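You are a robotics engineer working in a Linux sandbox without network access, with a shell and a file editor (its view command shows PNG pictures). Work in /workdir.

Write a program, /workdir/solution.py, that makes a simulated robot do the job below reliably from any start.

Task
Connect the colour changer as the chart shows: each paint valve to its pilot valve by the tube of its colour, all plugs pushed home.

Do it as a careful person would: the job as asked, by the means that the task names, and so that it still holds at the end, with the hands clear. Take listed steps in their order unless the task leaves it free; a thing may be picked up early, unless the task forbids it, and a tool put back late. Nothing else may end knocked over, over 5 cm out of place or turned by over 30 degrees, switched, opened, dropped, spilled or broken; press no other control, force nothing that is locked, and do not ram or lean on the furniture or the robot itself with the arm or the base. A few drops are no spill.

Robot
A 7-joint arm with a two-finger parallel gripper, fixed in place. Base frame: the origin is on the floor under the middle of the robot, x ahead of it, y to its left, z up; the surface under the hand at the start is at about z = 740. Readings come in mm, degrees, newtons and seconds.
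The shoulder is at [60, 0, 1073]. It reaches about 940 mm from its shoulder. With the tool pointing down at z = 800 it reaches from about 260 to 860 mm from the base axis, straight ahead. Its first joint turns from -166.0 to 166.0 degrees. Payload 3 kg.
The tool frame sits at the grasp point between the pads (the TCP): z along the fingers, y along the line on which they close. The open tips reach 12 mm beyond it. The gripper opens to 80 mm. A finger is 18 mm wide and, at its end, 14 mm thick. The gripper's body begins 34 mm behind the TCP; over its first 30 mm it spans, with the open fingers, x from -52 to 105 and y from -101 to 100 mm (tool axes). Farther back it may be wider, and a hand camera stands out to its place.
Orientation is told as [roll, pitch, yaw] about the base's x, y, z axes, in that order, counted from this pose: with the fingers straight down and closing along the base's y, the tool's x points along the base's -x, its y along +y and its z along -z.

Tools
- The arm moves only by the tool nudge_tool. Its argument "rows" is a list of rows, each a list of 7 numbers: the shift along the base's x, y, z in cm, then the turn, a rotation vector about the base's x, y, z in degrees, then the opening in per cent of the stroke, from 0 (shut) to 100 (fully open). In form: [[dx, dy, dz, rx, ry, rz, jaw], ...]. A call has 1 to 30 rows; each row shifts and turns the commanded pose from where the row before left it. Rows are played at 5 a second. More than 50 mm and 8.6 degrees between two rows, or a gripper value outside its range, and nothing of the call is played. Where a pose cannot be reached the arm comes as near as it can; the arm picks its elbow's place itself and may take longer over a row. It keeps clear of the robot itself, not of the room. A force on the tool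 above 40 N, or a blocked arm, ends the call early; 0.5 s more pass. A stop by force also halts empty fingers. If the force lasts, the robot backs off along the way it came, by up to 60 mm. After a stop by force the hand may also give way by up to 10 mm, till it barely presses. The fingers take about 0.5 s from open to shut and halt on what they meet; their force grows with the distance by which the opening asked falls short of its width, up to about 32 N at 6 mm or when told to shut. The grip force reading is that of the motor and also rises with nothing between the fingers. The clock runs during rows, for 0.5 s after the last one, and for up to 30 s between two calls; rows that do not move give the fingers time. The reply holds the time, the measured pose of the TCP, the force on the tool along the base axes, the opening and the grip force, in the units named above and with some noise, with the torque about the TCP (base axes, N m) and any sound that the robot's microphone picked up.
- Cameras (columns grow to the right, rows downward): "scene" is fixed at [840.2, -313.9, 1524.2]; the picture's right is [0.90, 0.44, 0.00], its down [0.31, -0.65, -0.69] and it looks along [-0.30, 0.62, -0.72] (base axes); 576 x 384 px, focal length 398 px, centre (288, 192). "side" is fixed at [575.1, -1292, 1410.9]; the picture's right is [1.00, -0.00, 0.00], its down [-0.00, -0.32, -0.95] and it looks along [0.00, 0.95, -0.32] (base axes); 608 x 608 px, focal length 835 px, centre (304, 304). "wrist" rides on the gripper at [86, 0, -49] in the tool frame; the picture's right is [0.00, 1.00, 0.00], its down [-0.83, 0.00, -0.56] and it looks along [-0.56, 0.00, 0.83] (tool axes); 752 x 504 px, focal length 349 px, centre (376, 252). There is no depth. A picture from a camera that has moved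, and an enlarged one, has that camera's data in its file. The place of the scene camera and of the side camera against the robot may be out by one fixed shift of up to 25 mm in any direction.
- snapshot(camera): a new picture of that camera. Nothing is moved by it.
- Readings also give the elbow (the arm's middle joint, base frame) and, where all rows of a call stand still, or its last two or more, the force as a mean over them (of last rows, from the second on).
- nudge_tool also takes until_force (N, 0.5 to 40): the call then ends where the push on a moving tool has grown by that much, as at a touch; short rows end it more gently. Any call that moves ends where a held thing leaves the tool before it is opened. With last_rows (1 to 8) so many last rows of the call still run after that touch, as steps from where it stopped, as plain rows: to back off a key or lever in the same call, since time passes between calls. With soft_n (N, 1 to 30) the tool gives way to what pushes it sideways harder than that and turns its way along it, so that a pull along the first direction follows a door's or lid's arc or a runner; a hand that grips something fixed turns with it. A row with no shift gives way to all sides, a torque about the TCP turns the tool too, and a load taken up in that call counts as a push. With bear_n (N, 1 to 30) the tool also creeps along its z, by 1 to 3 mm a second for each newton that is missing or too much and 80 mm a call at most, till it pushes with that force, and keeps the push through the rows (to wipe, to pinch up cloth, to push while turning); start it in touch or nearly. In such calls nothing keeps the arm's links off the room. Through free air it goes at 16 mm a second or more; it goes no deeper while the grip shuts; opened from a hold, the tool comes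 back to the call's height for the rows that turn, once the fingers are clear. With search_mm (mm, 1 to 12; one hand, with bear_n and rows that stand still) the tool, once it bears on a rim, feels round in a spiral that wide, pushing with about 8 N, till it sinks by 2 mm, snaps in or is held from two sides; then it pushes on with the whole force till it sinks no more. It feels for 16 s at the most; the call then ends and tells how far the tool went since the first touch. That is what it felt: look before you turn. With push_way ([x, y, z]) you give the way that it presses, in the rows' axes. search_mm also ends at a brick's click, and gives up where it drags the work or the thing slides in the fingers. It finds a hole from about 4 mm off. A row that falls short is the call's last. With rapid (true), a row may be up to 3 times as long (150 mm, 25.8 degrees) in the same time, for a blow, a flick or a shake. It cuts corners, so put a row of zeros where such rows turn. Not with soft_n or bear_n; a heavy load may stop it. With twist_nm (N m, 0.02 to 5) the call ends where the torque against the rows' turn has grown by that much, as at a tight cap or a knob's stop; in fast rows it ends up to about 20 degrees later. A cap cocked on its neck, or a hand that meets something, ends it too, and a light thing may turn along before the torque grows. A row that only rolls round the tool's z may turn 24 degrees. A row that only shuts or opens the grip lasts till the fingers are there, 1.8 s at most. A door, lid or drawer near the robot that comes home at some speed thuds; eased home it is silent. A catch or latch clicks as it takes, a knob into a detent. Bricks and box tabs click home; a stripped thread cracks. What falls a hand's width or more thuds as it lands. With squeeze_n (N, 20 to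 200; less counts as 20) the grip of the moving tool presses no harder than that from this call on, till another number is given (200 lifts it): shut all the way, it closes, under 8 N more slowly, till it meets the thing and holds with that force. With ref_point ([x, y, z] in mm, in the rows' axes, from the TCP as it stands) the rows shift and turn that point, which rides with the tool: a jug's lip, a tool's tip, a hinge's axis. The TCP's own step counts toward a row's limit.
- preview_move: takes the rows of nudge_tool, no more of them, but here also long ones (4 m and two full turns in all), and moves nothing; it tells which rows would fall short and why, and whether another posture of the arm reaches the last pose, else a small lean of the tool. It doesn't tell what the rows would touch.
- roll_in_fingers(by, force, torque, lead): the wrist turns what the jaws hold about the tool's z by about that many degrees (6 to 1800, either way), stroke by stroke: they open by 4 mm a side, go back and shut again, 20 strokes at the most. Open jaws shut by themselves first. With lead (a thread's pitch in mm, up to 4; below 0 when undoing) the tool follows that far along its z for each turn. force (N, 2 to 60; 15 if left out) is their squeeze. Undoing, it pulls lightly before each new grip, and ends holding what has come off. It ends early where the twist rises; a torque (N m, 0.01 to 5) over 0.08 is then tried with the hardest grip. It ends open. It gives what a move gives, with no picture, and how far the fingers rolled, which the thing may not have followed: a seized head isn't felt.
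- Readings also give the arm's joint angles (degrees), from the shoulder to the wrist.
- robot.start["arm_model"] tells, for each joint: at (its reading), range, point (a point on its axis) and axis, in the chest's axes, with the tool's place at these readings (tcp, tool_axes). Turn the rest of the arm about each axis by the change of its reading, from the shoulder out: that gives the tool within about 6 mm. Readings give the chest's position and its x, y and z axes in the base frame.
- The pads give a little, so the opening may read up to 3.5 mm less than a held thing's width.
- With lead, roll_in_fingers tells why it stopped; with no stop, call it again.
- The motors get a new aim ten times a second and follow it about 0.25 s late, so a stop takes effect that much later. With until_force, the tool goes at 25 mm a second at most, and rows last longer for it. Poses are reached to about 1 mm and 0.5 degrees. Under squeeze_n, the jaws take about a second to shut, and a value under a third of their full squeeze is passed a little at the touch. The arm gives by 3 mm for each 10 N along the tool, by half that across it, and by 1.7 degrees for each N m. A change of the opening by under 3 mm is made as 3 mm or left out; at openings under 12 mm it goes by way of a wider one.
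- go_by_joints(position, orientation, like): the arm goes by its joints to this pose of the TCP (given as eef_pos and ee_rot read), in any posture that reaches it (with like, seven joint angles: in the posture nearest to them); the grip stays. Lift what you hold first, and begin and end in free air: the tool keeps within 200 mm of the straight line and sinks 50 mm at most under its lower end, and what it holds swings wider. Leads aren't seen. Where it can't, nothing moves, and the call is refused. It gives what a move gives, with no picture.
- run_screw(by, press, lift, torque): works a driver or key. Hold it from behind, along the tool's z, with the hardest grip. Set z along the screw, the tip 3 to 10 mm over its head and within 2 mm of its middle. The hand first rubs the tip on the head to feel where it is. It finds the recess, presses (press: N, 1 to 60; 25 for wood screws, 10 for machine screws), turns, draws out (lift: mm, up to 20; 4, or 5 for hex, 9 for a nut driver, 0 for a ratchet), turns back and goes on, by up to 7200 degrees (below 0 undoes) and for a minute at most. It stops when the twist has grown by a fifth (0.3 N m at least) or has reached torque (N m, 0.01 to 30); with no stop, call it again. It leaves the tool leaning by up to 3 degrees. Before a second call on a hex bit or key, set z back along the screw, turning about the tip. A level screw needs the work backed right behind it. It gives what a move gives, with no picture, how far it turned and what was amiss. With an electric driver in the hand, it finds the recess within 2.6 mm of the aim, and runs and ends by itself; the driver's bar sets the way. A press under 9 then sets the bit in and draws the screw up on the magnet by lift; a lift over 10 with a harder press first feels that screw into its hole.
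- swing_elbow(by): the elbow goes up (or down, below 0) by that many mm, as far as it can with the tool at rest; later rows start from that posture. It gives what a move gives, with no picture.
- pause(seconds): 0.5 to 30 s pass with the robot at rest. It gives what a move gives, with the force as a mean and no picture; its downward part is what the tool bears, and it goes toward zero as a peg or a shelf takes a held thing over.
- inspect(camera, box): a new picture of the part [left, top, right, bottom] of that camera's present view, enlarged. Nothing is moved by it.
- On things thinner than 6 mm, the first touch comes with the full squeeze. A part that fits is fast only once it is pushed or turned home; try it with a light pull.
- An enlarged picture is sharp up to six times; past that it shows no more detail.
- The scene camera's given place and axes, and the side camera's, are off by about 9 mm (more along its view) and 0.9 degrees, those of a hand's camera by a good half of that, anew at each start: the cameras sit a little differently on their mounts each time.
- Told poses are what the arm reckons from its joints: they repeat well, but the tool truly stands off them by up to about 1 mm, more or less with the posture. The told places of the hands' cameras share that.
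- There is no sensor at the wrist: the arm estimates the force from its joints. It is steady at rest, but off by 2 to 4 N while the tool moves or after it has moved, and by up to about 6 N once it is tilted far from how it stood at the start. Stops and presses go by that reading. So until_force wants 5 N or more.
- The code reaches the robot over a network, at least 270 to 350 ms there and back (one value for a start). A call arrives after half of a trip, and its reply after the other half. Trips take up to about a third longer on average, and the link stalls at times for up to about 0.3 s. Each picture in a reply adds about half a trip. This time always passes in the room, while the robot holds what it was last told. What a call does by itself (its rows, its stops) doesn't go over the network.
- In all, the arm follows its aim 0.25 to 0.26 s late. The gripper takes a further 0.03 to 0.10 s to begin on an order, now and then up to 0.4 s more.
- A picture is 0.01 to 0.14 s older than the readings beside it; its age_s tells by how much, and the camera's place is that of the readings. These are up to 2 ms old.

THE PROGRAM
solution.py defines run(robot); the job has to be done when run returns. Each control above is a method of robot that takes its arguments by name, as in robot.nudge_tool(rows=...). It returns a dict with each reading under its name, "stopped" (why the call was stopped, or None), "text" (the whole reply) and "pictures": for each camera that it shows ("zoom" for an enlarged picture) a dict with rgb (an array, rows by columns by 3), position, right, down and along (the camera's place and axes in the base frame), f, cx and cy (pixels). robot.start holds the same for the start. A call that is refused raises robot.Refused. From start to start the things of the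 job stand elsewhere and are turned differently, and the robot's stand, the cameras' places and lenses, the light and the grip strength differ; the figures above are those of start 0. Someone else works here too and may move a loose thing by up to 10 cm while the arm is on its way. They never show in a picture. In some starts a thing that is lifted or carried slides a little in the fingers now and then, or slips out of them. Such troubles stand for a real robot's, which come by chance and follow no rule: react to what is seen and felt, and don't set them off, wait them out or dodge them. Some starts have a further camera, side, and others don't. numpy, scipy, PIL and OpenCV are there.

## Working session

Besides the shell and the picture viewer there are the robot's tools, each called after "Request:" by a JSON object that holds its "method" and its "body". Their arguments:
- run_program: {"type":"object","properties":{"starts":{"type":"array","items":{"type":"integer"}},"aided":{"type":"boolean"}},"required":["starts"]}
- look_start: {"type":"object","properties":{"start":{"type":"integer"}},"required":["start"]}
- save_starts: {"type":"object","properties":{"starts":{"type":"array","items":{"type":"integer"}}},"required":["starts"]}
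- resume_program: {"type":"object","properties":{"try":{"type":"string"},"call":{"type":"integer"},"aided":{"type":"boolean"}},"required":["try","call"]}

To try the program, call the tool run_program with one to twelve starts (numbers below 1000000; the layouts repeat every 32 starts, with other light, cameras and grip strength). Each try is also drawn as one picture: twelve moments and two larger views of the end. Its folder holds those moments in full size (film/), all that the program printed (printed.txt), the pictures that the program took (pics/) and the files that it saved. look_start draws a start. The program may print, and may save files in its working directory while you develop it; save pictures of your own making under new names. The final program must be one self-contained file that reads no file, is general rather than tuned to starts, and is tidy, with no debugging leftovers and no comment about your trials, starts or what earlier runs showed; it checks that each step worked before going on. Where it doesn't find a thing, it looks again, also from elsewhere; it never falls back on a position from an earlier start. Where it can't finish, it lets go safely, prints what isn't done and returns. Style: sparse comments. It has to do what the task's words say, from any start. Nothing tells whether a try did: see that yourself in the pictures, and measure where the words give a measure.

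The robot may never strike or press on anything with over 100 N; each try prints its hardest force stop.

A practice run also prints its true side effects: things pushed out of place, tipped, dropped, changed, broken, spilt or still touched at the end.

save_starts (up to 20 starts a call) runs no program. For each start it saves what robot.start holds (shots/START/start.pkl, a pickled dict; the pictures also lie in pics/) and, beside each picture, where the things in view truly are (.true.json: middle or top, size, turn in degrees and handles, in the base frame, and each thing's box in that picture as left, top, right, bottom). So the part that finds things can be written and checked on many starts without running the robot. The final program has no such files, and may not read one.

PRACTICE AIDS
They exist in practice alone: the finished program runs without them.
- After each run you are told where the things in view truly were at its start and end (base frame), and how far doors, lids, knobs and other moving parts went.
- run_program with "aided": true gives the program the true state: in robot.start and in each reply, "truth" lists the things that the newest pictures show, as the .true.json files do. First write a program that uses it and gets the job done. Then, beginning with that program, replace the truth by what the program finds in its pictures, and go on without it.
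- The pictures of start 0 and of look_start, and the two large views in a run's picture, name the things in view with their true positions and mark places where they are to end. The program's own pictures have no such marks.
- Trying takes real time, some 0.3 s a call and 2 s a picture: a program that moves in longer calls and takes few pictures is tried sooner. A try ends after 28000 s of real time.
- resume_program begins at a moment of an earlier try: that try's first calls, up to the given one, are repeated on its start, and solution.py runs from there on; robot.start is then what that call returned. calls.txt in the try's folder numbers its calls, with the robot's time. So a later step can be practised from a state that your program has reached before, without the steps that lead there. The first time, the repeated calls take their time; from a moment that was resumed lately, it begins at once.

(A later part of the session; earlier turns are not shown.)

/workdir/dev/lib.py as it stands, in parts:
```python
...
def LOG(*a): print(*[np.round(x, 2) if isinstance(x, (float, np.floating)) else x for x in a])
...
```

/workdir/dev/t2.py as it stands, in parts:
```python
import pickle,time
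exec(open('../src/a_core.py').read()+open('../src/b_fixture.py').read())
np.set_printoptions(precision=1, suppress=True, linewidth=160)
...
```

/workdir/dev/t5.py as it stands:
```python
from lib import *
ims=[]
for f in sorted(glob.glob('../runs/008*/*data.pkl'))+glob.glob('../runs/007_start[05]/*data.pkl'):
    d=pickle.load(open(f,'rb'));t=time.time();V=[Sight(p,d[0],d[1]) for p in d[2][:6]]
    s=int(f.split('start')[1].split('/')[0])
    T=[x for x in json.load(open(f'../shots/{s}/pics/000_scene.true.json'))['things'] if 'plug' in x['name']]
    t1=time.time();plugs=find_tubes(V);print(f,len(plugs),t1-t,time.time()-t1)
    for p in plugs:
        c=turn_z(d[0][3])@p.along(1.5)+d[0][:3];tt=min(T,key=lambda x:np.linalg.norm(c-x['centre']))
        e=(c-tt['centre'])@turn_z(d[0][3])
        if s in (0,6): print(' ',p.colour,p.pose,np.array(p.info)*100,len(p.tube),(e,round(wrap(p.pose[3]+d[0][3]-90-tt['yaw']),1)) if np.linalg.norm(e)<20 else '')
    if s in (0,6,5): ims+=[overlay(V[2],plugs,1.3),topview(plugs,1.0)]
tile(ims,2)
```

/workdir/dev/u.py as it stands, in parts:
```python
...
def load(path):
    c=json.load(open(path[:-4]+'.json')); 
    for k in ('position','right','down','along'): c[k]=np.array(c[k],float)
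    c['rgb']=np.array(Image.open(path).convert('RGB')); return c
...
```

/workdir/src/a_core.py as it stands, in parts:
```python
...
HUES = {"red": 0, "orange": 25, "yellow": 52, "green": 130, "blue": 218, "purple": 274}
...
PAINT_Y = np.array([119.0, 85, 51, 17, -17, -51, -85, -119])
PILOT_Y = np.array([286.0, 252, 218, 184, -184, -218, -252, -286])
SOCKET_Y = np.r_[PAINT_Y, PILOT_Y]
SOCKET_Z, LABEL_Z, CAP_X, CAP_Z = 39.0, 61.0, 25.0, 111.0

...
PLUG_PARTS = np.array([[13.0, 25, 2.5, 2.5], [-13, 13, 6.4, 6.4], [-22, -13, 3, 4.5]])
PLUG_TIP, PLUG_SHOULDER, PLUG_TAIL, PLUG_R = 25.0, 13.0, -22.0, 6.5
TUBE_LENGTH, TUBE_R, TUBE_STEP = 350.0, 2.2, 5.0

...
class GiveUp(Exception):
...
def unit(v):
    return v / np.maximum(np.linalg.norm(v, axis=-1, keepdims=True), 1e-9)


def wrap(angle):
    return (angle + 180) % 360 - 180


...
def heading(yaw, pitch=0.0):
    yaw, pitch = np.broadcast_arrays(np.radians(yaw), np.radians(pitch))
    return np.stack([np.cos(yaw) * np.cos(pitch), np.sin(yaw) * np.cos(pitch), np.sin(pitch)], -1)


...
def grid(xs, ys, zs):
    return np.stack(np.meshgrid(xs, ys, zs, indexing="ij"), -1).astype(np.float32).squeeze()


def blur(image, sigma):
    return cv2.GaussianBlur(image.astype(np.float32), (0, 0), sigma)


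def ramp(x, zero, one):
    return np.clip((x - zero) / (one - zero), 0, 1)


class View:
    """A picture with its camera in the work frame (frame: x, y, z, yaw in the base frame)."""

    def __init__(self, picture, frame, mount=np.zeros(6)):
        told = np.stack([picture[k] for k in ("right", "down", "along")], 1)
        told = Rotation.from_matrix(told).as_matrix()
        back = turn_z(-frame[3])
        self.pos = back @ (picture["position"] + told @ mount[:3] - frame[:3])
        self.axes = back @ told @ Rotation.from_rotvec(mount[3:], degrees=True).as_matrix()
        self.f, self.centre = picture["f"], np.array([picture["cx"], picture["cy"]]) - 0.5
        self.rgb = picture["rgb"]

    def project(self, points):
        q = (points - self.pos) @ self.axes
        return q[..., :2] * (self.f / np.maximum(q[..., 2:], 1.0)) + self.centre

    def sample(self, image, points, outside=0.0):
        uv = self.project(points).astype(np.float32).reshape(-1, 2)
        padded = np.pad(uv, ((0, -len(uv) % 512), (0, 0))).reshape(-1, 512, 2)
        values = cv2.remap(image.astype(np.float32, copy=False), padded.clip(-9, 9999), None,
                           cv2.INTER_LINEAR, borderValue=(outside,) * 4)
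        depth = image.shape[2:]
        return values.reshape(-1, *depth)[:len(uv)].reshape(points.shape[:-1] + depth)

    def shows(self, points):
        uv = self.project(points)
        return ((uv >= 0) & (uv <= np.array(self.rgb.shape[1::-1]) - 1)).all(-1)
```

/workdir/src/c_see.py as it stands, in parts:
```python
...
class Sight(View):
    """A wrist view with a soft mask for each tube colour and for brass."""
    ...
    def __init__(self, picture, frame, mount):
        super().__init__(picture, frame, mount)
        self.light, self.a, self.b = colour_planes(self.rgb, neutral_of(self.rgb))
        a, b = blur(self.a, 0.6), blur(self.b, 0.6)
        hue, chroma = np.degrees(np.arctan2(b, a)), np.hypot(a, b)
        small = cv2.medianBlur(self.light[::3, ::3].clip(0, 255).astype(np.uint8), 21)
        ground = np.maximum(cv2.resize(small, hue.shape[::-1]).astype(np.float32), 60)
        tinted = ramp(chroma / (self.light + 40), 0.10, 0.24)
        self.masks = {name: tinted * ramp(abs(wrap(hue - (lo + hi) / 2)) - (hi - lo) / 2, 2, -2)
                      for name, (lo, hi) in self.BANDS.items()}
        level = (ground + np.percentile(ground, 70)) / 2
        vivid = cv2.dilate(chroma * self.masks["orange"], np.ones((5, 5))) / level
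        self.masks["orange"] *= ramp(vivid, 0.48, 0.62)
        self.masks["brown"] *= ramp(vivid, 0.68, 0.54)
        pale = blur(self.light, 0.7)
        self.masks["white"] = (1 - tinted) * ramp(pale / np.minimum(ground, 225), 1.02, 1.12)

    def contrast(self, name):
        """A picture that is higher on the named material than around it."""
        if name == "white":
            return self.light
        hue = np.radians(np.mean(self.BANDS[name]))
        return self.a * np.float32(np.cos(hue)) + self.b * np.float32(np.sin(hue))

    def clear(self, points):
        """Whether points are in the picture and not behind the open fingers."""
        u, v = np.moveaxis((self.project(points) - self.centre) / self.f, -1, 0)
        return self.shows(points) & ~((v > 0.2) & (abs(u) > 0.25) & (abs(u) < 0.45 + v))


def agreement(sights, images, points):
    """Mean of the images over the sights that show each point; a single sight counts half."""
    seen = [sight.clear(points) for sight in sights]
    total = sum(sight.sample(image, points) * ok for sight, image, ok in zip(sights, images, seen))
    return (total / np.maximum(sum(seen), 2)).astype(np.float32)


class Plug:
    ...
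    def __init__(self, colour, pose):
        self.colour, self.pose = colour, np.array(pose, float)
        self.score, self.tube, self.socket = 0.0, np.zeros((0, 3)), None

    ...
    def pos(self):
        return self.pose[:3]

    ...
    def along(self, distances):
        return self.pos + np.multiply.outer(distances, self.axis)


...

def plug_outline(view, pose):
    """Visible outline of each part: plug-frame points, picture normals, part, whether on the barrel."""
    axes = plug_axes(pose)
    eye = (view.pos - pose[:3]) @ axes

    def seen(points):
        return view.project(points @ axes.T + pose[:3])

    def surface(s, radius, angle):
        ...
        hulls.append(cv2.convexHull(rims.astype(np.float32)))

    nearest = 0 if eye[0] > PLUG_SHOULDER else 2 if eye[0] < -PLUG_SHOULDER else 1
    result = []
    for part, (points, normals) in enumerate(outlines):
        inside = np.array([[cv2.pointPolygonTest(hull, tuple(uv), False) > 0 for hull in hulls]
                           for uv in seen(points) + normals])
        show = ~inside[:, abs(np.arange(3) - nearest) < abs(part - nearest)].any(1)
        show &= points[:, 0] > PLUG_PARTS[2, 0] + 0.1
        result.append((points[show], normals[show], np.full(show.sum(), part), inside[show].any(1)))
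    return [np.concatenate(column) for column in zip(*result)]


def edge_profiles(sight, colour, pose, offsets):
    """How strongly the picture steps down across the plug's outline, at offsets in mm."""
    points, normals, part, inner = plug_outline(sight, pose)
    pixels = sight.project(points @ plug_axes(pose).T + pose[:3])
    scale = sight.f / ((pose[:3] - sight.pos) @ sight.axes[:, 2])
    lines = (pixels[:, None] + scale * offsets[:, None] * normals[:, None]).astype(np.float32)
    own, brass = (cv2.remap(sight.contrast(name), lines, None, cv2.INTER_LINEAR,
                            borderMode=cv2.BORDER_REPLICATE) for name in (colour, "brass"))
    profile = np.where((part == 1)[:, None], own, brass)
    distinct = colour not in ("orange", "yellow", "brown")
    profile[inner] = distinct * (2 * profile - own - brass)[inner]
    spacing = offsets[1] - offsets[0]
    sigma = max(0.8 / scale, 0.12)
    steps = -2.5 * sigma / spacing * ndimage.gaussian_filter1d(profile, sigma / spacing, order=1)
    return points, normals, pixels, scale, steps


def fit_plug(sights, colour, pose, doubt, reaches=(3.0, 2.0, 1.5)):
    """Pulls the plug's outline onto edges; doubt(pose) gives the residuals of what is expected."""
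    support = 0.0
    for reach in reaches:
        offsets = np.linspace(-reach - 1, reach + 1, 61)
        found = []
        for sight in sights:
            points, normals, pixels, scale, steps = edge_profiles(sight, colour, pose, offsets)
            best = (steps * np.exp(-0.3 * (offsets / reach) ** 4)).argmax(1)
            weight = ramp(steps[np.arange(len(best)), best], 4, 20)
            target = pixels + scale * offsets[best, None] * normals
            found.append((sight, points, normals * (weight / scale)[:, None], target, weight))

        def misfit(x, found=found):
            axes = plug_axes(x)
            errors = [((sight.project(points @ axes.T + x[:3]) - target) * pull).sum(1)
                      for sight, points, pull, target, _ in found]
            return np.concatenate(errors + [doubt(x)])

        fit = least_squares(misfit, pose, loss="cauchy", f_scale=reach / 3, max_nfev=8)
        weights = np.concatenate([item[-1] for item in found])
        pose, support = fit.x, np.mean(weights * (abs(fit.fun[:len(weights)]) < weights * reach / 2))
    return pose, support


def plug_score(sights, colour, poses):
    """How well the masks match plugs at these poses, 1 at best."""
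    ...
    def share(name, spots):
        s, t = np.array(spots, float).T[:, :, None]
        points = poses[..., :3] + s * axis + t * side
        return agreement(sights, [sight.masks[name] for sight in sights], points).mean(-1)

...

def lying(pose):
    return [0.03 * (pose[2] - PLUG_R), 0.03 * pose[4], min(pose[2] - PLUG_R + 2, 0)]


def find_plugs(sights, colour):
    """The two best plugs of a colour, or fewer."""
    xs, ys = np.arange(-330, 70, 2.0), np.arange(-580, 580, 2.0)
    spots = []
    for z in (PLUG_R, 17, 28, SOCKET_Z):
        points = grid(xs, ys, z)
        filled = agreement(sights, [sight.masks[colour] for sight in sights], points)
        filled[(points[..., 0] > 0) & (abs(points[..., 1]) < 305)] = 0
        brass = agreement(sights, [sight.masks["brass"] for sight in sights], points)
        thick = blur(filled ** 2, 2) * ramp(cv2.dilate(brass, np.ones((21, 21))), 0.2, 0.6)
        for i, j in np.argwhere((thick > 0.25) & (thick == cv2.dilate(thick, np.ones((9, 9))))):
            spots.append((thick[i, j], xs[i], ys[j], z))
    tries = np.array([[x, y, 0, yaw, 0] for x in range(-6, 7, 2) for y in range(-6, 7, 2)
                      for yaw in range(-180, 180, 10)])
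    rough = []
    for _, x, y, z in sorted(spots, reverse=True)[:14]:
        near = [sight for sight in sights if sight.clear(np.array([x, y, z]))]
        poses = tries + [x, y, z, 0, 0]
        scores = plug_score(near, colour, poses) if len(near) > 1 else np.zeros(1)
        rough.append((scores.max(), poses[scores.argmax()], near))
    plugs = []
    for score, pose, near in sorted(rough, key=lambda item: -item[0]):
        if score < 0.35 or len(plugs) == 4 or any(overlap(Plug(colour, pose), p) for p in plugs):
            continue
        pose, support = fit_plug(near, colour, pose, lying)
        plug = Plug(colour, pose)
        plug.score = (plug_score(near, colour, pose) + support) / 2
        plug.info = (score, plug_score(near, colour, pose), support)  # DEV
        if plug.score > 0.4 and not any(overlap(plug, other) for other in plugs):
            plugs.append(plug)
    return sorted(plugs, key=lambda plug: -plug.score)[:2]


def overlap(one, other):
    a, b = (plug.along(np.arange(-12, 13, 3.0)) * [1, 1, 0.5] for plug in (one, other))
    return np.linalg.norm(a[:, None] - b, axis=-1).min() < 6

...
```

View /workdir/pics/a.png

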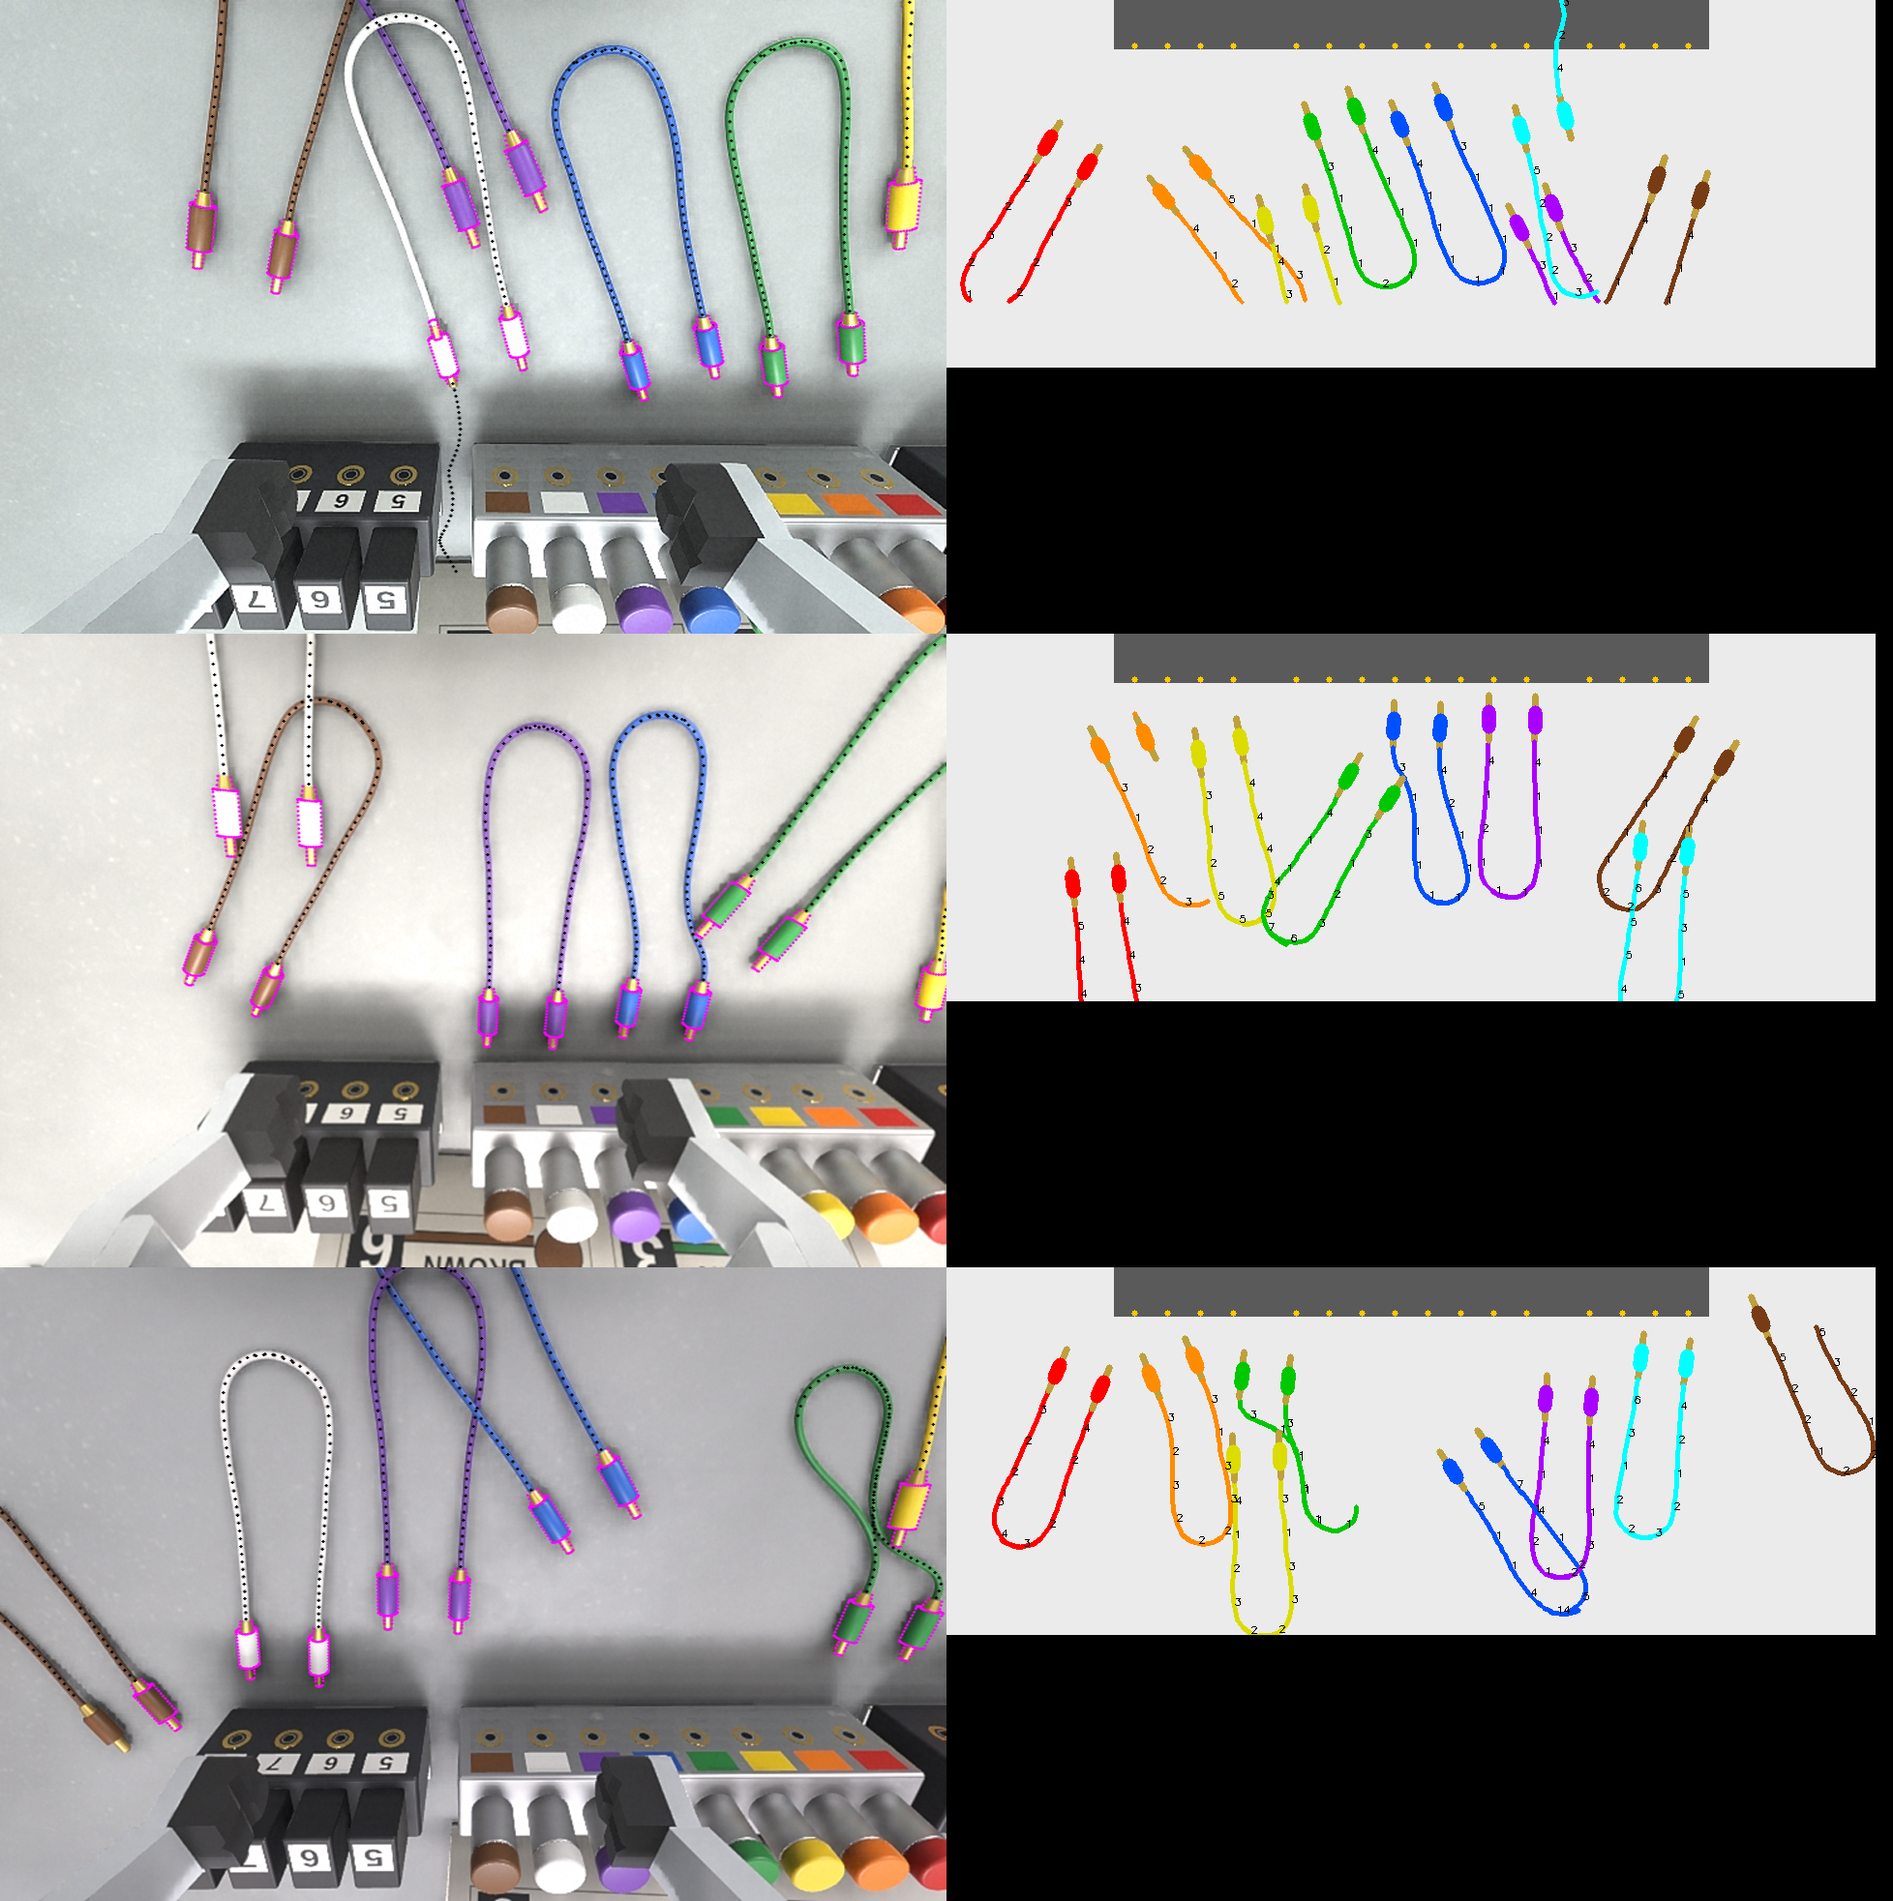

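```bash
cd /workdir/src; python3 - <<'EOF'
import re
s=open('a_core.py').read()
s=s.replace("39.0, 61.0, 25.0, 111.0","39.8, 62.0, 25.0, 111.0").replace("350.0, 2.2","360.0, 2.2")
s=s.replace('''class View:''','''def lookup(image, pixels):
    """Bilinear values of an image at pixel places of any shape; zero outside."""
    flat = pixels.reshape(-1, 2)
    width = min(max(len(flat), 1), 4096)
    padded = np.zeros((len(flat) // width + 1, width, 2), np.float32)
    padded.reshape(-1, 2)[:len(flat)] = flat.clip(-9, 9999)
    values = cv2.remap(image.astype(np.float32, copy=False), padded, None, cv2.INTER_LINEAR)
    depth = image.shape[2:]
    return values.reshape(-1, *depth)[:len(flat)].reshape(pixels.shape[:-1] + depth)


class View:''')
s=re.sub(r"    def sample\(self.*?\n\n    def shows","    def sample(self, image, points):\n        return lookup(image, self.project(points))\n\n    def shows",s,flags=re.S)
open('a_core.py','w').write(s)

s=open('c_see.py').read()
s=s.replace('''        small = cv2''','''        hue -= 9 * blur(ramp(self.rgb[..., 0].astype(np.float32), 246, 254), 0.8)
        small = cv2''')
s=s.replace("ramp(pale / np.minimum(ground, 225), 1.02, 1.12)","ramp(pale / np.maximum(ground, level).clip(0, 225), 1.02, 1.12)")
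s=re.sub(r"    def clear\(self.*?\n\n\nclass Plug",'''    def clear(self, pixels):
        """Whether pixels are in the picture and not on the open fingers."""
        u, v = pixels[..., 0], pixels[..., 1]
        side, down = abs(u - self.centre[0]) / self.f, (v - self.centre[1]) / self.f
        hidden = (down > 0.21) & (side > 0.27) & (side < 0.45 + down)
        return (u >= 0) & (v >= 0) & (u <= self.rgb.shape[1] - 1) & (v <= self.rgb.shape[0] - 1) & ~hidden


class Probe:
    """Reads pictures at points in space, as a mean over the sights that show each point."""

    def __init__(self, sights, points):
        self.sights = sights
        self.pixels = [sight.project(points).astype(np.float32) for sight in sights]
        seen = [sight.clear(pixels) for sight, pixels in zip(sights, self.pixels)]
        self.count = sum(seen)
        self.weights = [(ok / np.maximum(self.count, 1.5)).astype(np.float32) for ok in seen]

    def mean(self, images):
        return sum(lookup(image, pixels) * weight
                   for image, pixels, weight in zip(images, self.pixels, self.weights))

    def mask(self, name):
        return self.mean(sight.masks[name] for sight in self.sights)


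class Plug''',s,flags=re.S)
s=s.replace("agreement(sights, [sight.masks[name] for sight in sights], points).mean(-1)","Probe(sights, points).mask(name).mean(-1)")
s=s[:s.index("def lying(pose)")]+'''def lying(pose):
    return [0.03 * (pose[2] - PLUG_R), 0.03 * pose[4], min(pose[2] - PLUG_R + 2, 0)]


def overlap(one, other):
    a, b = (plug.along(np.arange(-12, 13, 3.0)) * [1, 1, 0.5] for plug in (one, other))
    return np.linalg.norm(a[:, None] - b, axis=-1).min() < 6


def trace_tube(sights, plug, length, goal=None):
    """Follows a tube from its plug by a beam search for a smooth line that all sights agree on."""
    images = [sight.ridges[plug.colour] for sight in sights]
    bends = np.array([(yaw, pitch) for yaw in (-24, -14, -7, -2, 2, 7, 14, 24) for pitch in (-9, -3, 0, 3, 9)])
    effort = (bends[:, 0] / 40) ** 2 + (bends[:, 1] / 30) ** 2
    paths = plug.along(np.array([[PLUG_TAIL]]))
    angles, costs = np.array([[plug.pose[3] + 180, -plug.pose[4]]]), np.zeros(1)
    for left in np.arange(length - TUBE_STEP, -1, -TUBE_STEP):
        turned = angles[:, None] + bends
        tips = paths[:, -1:] + TUBE_STEP * heading(turned[..., 0], turned[..., 1])
        cost = costs[:, None] + effort + 1 - Probe(sights, tips).mean(images)
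        cost += 0.3 * np.maximum(1 - tips[..., 2], 0) + 0.001 * tips[..., 2] + 2 * (changer_height(tips) > 0)
        rank = cost if goal is None else cost + 0.2 * np.maximum(
            np.linalg.norm(tips - goal, axis=-1) - left - 12, 0)
        order = rank.ravel().argsort()[:1000]
        tips, turned = tips.reshape(-1, 3)[order], turned.reshape(-1, 2)[order]
        cells = np.rint(np.c_[tips / [1.5, 1.5, 2], turned / 10]) @ 1000.0 ** np.arange(5)
        keep = np.sort(np.unique(cells, return_index=True)[1])[:90]
        paths = np.concatenate([paths[order[keep] // len(bends)], tips[keep, None]], 1)
        angles, costs = turned[keep], cost.ravel()[order[keep]]
    return paths[0], Probe(sights, paths[0]).mean(images)


def judged_plug(sights, colour, pose):
    """A loose plug fitted from a rough pose, scored by masks, edges and the tube behind it."""
    pose, support = fit_plug(sights, colour, pose, lying)
    plug = Plug(colour, pose)
    backing = trace_tube(sights, plug, 45)[1][2:].mean()
    plug.score = 0.4 * plug_score(sights, colour, pose) + 0.35 * support + 0.25 * backing
    plug.info = (plug_score(sights, colour, pose), support, backing)  # DEV
    return plug


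def find_loose(sights, levels, colour, known):
    """The plugs of a colour that are not among the known ones."""
    wanted = 2 - sum(plug.colour == colour for plug in known)
    spots = []
    for points, probe, by_brass in levels if wanted else ():
        thick = blur(probe.mask(colour) ** 2, 2) * by_brass
        for i, j in np.argwhere((thick > 0.2) & (thick == cv2.dilate(thick, np.ones((9, 9))))):
            spots.append((thick[i, j], *points[i, j]))
    tries = np.array([[x, y, 0, yaw, 0] for x in range(-6, 7, 2) for y in range(-6, 7, 2)
                      for yaw in range(-180, 180, 12)])
    rough = []
    for _, *place in sorted(spots, reverse=True)[:14]:
        near = [sight for sight in sights if sight.clear(sight.project(np.array(place)))]
        if len(near) > 1:
            poses = tries + np.r_[place, 0, 0]
            scores = plug_score(near, colour, poses)
            rough.append((scores.max(), poses[scores.argmax()], near))
    plugs = []
    for score, pose, near in sorted(rough, key=lambda item: -item[0])[:8]:
        sure = [plug for plug in plugs if plug.score > 0.72]
        if score < 0.35 or len(sure) >= wanted:
            break
        if any(overlap(Plug(colour, pose), other) for other in known + sure):
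            continue
        plug = judged_plug(near, colour, pose)
        if plug.score < 0.78:
            plug = max(plug, judged_plug(near, colour, pose + [0, 0, 0, 180, 0]), key=lambda p: p.score)
        plug.pose[3] = wrap(plug.pose[3])
        if plug.score > 0.5 and not any(overlap(plug, other) and other.score >= plug.score
                                        for other in known + plugs):
            plugs = [other for other in plugs if not overlap(plug, other)] + [plug]
    return sorted(plugs, key=lambda plug: -plug.score)[:wanted]


def find_seated(sights, colour, y):
    """The plug of that colour in the socket at y, if there is one."""
    home = np.array([-PLUG_SHOULDER, y, SOCKET_Z, 0, 0])
    near = [sight for sight in sights if sight.clear(sight.project(home[:3]))]
    if not near or Probe(near, grid([-20, -15, -10], [y - 3, y + 3], SOCKET_Z)).mask(colour).mean() < 0.3:
        return None
    pose, support = fit_plug(near, colour, home, lambda pose: (pose - home) * [0.02, 0.3, 0.5, 0.1, 0.2],
                             pin=False)
    plug = Plug(colour, pose)
    ferrule = Probe(near, plug.along(np.array([-16.0, -19]))).mask("brass").mean()
    plug.score, plug.socket = 1.0, y
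    plug.info = (ferrule, support, 0)  # DEV
    return plug if support > 0.35 and ferrule > 0.3 and (abs(pose - home) < [9, 4, 5, 14, 18]).all() else None


def find_tubes(sights, sockets):
    """All plugs in sight, each with the line of its tube; sockets gives each colour's two y."""
    seated = [find_seated(sights, colour, y) for colour, ys in sockets.items() for y in ys]
    seated = [plug for plug in seated if plug]
    levels = []
    for z in (PLUG_R, 17, 28, SOCKET_Z):
        points = grid(np.arange(-340, 80, 2.0), np.arange(-600, 600, 2.0), z)
        probe = Probe(sights, points)
        by_brass = ramp(cv2.dilate(probe.mask("brass"), np.ones((21, 21))), 0.2, 0.6)
        levels.append((points, probe, by_brass * (changer_height(points) == 0)))
    plugs = list(seated)
    for plug in sorted((plug for colour in COLOURS for plug in find_loose(sights, levels, colour, seated)),
                       key=lambda plug: -plug.score):
        if not any(overlap(plug, other) for other in plugs):
            plugs.append(plug)
    for plug in plugs:
        plug.mate = next((p for p in plugs if p.colour == plug.colour and p is not plug), None)
        if len(plug.tube) == 0:
            goal = plug.mate and plug.mate.along(PLUG_TAIL)
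            plug.tube, backing = trace_tube(sights, plug, TUBE_LENGTH, goal)
            seen = ndimage.uniform_filter1d(backing, 7) > 0.25
            seen[:4] = True
            plug.tube = plug.tube[np.logical_and.accumulate(seen)]
            if plug.mate and seen.all() and np.linalg.norm(plug.tube[-1] - goal) < 12:
                plug.mate.tube = np.vstack([goal, plug.tube[-2::-1]])
    return plugs


'''
s=s.replace("self.score, self.tube, self.socket = 0.0, np.zeros((0, 3)), None","self.score, self.tube = 0.0, np.zeros((0, 3))\n        self.socket = self.mate = None")
s=s.replace("reaches=(3.0, 2.0, 1.5)):","reaches=(3.0, 2.0, 1.5), pin=True):")
s=s.replace("edge_profiles(sight, colour, pose, offsets)\n","edge_profiles(sight, colour, pose, offsets, pin)\n").replace("def edge_profiles(sight, colour, pose, offsets)","def edge_profiles(sight, colour, pose, offsets, pin)")
s=s.replace("= plug_outline(sight, pose)","= plug_outline(sight, pose, pin)").replace("def plug_outline(view, pose)","def plug_outline(view, pose, pin=True)")
s=s.replace("show &= points[:, 0] > PLUG_PARTS[2, 0] + 0.1","show &= (points[:, 0] > PLUG_TAIL + 0.1) & (pin | (points[:, 0] < PLUG_SHOULDER - 3))")
s=s.replace('''    def contrast(self, name):
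        """A picture that is higher on the named material than around it."""
        if name == "white":
            return self.light
        hue = np.radians(np.mean(self.BANDS[name]))
        return self.a * np.float32(np.cos(hue)) + self.b * np.float32(np.sin(hue))
''','''    def contrast(self, name, pixels):
        """Values that are higher on the named material than around it."""
        if name == "white":
            return lookup(self.light, pixels)
        hue = np.radians(np.mean(self.BANDS[name]))
        return lookup(self.a, pixels) * np.cos(hue) + lookup(self.b, pixels) * np.sin(hue)
''')
s=s.replace('''1.02, 1.12)

''','''1.02, 1.12)
        self.ridges = {colour: blur(self.masks[colour], 1.6) for colour in COLOURS}

''')
s=re.sub(r"    own, brass = \(cv2.remap.*?\"brass\"\)\)\n",'    own, brass = sight.contrast(colour, lines), sight.contrast("brass", lines)\n',s,flags=re.S)
s=s.replace("    lines = (pixels[:, None] + scale * offsets[:, None] * normals[:, None]).astype(np.float32)","    lines = pixels[:, None] + scale * offsets[:, None] * normals[:, None]\n    lines = lines.clip(0, np.array(sight.light.shape[::-1]) - 1)")
open('c_see.py','w').write(s)

s=open('b_fixture.py').read()
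s='''def changer_height(points, margin=0.0):
    """Height of the valve blocks, and of the chart behind them, under each point."""
    x, y = points[..., 0] + margin, abs(points[..., 1]) - margin
    height = np.where(x > 14, 117.0, np.where((x > 5) & (y > 160), 110.0, 73.0))
    height = np.maximum(height * (x < 75 + 2 * margin), np.minimum((x - 60) * 1.75, 290))
    return height * ((x > 0) & (y < 307))


'''+s
open('b_fixture.py','w').write(s)
EOF
cat > d_chart.py <<'EOF'
def glyph(ink):
    """The largest blob of an ink picture, centred and scaled to one height."""
    count, labels, stats, _ = cv2.connectedComponentsWithStats((ink > 0.5).astype(np.uint8))
    if count < 2:
        return np.zeros(32 * 32)
    index = 1 + stats[1:, 4].argmax()
    left, top, width, height, _ = stats[index]
    ink = ink * cv2.dilate((labels == index).astype(np.uint8), np.ones((5, 5)))
    span = np.linspace(-0.6, 0.6, 32)
    places = np.meshgrid(left - 0.5 + (0.5 + span) * width, top - 0.5 + (0.5 + span) * height)
    shape = blur(lookup(ink, np.stack(places, -1)), 1.3).ravel()
    return unit(shape - shape.mean())


def pilot_digits(views):
    """The digit on each pilot valve's label, from the view that faces it best."""
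    digits = []
    for y in PILOT_Y:
        points = grid(0, y - np.arange(-9, 9, 0.25), LABEL_Z - np.arange(-7, 7, 0.25)).swapaxes(0, 1)
        usable = [view for view in views if view.clear(view.project(points)).all()]
        if not usable:
            raise GiveUp("a pilot valve's label was not seen")
        view = max(usable, key=lambda v: -v.pos[0] / np.linalg.norm(v.pos - points[0, 0]) ** 2)
        light = view.sample(view.light, points)
        digits.append(glyph(ramp(light, *np.percentile(light, [70, 5]))))
    return np.array(digits)


def read_chart(sight, digits):
    """For each colour the index of its pilot valve, or None where the chart is not clear."""
    y, up = np.meshgrid(np.arange(320, -320, -0.5), np.arange(340, 10, -0.5))
    points = np.stack([98 + up * np.sin(np.pi / 6), y, up * np.cos(np.pi / 6)], -1)
    light = sight.sample(sight.light, points)
    shade = light / np.maximum(blur(cv2.dilate(blur(light, 4), np.ones((91, 91))), 15), 1)
    plain = sight.sample(np.hypot(sight.a, sight.b), points) < 22
    dark = ndimage.binary_fill_holes((shade < 0.6) & plain).astype(np.uint8)
    dark = cv2.morphologyEx(dark, cv2.MORPH_OPEN, np.ones((35, 35)))
    count, labels, stats, centres = cv2.connectedComponentsWithStats(dark)
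    boxes, shapes = [], []
    for index in range(1, count):
        width, height, area = stats[index, 2:]
        if 52 < width < 110 and 55 < height < 115 and area > 0.75 * width * height:
            inner = cv2.erode((labels == index).astype(np.uint8), np.ones((9, 9)))
            ink = ramp(shade, 0.45, 0.9) * inner
            if 0.1 < ink.sum() / area < 0.45:
                boxes.append(centres[index])
                shapes.append(glyph(ink))
    if len(boxes) != len(COLOURS):
        return None
    boxes = np.array(boxes)
    columns = boxes[boxes[:, 0].argsort()].reshape(2, -1, 2).mean(1)
    discs = boxes[:, None] - 0.67 * (columns[1] - columns[0]) + grid([-9, 0, 9], [-9, 0, 9], 0).reshape(-1, 3)[:, :2]
    discs = lookup(points, discs)
    value, a, b = (sight.sample(plane, discs).mean(1) for plane in (sight.light, sight.a, sight.b))
    hue, chroma = np.degrees(np.arctan2(b, a)), np.hypot(a, b)
    unlike = [abs(wrap(hue - centre)) / 30 + ramp(chroma, 40, 15) for centre in HUES.values()]
    unlike += [4 * chroma / value, unlike[1] + chroma / 150]
    rows = linear_sum_assignment(np.array(unlike))[1]
    likeness = np.array(shapes) @ digits.T
    pilots = linear_sum_assignment(-likeness)[1]
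    LOG("chart", pilots[rows] + 1, likeness[np.arange(8), pilots] * 100, np.array(unlike)[np.arange(8), rows])  # DEV
    every = np.arange(len(COLOURS))
    if likeness[every, pilots].min() < 0.6 or np.array(unlike)[every, rows].max() > 1.2:
        return None
    return dict(zip(COLOURS, pilots[rows]))


EOF
cd ../dev; sed -i 's/plugs=find_tubes(V)/plugs=find_tubes(V,SOCK)/; s/if s in (0,6): print/if p.score<0.78: print/; s/if s in (0,6,5): ims+=.*/ims+=[topview(plugs,1.0)]/' t5.py; cat >> lib.py <<'EOF'
SOCK={c:(PAINT_Y[i],PILOT_Y[n-1]) for i,(c,n) in enumerate(zip(COLOURS,(2,4,1,3,7,5,8,6)))}
def loadpic(path):
    c=json.load(open(path[:-4]+'.json'))
    for k in ('position','right','down','along'): c[k]=np.array(c[k],float)
    c['rgb']=np.array(Image.open(path).convert('RGB')); return c
EOF
cat >> t5.py <<'EOF'
for f in sorted(glob.glob('../runs/008*/*data.pkl'))+glob.glob('../runs/007_start[05]/*data.pkl'):
    d=pickle.load(open(f,'rb'))
    V=[Sight(loadpic(p),d[0],d[1]) for p in sorted(glob.glob(os.path.dirname(f)+'/pics/*wrist.png'))[1:8]]
    print(read_chart(Sight(d[2][6],d[0],d[1]),pilot_digits(V)) is not None)
EOF
python3 t5.py
```

```text
../runs/008_start12/0034_data.pkl 16 0.5427696704864502 3.5767016410827637
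../runs/008_start18/0030_data.pkl 16 0.6120467185974121 2.9863898754119873
../runs/008_start25/0030_data.pkl 16 0.40633320808410645 2.8338465690612793
../runs/008_start6/0032_data.pkl 16 0.4601471424102783 3.6948649883270264
../runs/007_start0/0028_data.pkl 16 0.44678401947021484 4.844307899475098
  brown [ -59.6 -282.     5.3  -30.1   -2.8] [84.5 71.1 60.9] 73 
  brown [ -83.8 -323.5    5.   -30.9   -2.4] [76.7 64.6 69.8] 73 
  orange [-57.7 274.4   6.3  24.8  -3.4] [83.1 76.8 16.1] 4 (array([ 0.1, -0.4,  0.9]), np.float64(-1.2))
  orange [-70.3 320.6   5.3  26.1  -0.9] [67.3 77.6 11. ] 4 (array([ 0.1, -0.7, -0. ]), np.float64(-0.9))
../runs/007_start5/0028_data.pkl 16 0.41665029525756836 3.7066123485565186
  brown [  -3.4 -361.1    5.2   22.8   -2.1] [79.9 63.5 81.8] 73 
  brown [  15.7 -403.6    6.5   24.7   -0.3] [60.7 66.4 74.1] 73 /workdir/src/d_chart.py:57: RuntimeWarning: invalid value encountered in divide
  unlike += [4 * chroma / value, unlike[1] + chroma / 150]
Traceback (most recent call last):
  File "/workdir/dev/t5.py", line 17, in <module>
    print(read_chart(Sight(d[2][6],d[0],d[1]),pilot_digits(V)) is not None)
          ~~~~~~~~~~^^^^^^^^^^^^^^^^^^^^^^^^^^^^^^^^^^^^^^^^^^
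  File "/workdir/src/d_chart.py", line 58, in read_chart
    rows = linear_sum_assignment(np.array(unlike))[1]
           ~~~~~~~~~~~~~~~~~~~~~^^^^^^^^^^^^^^^^^^
ValueError: matrix contains invalid numeric entries
```

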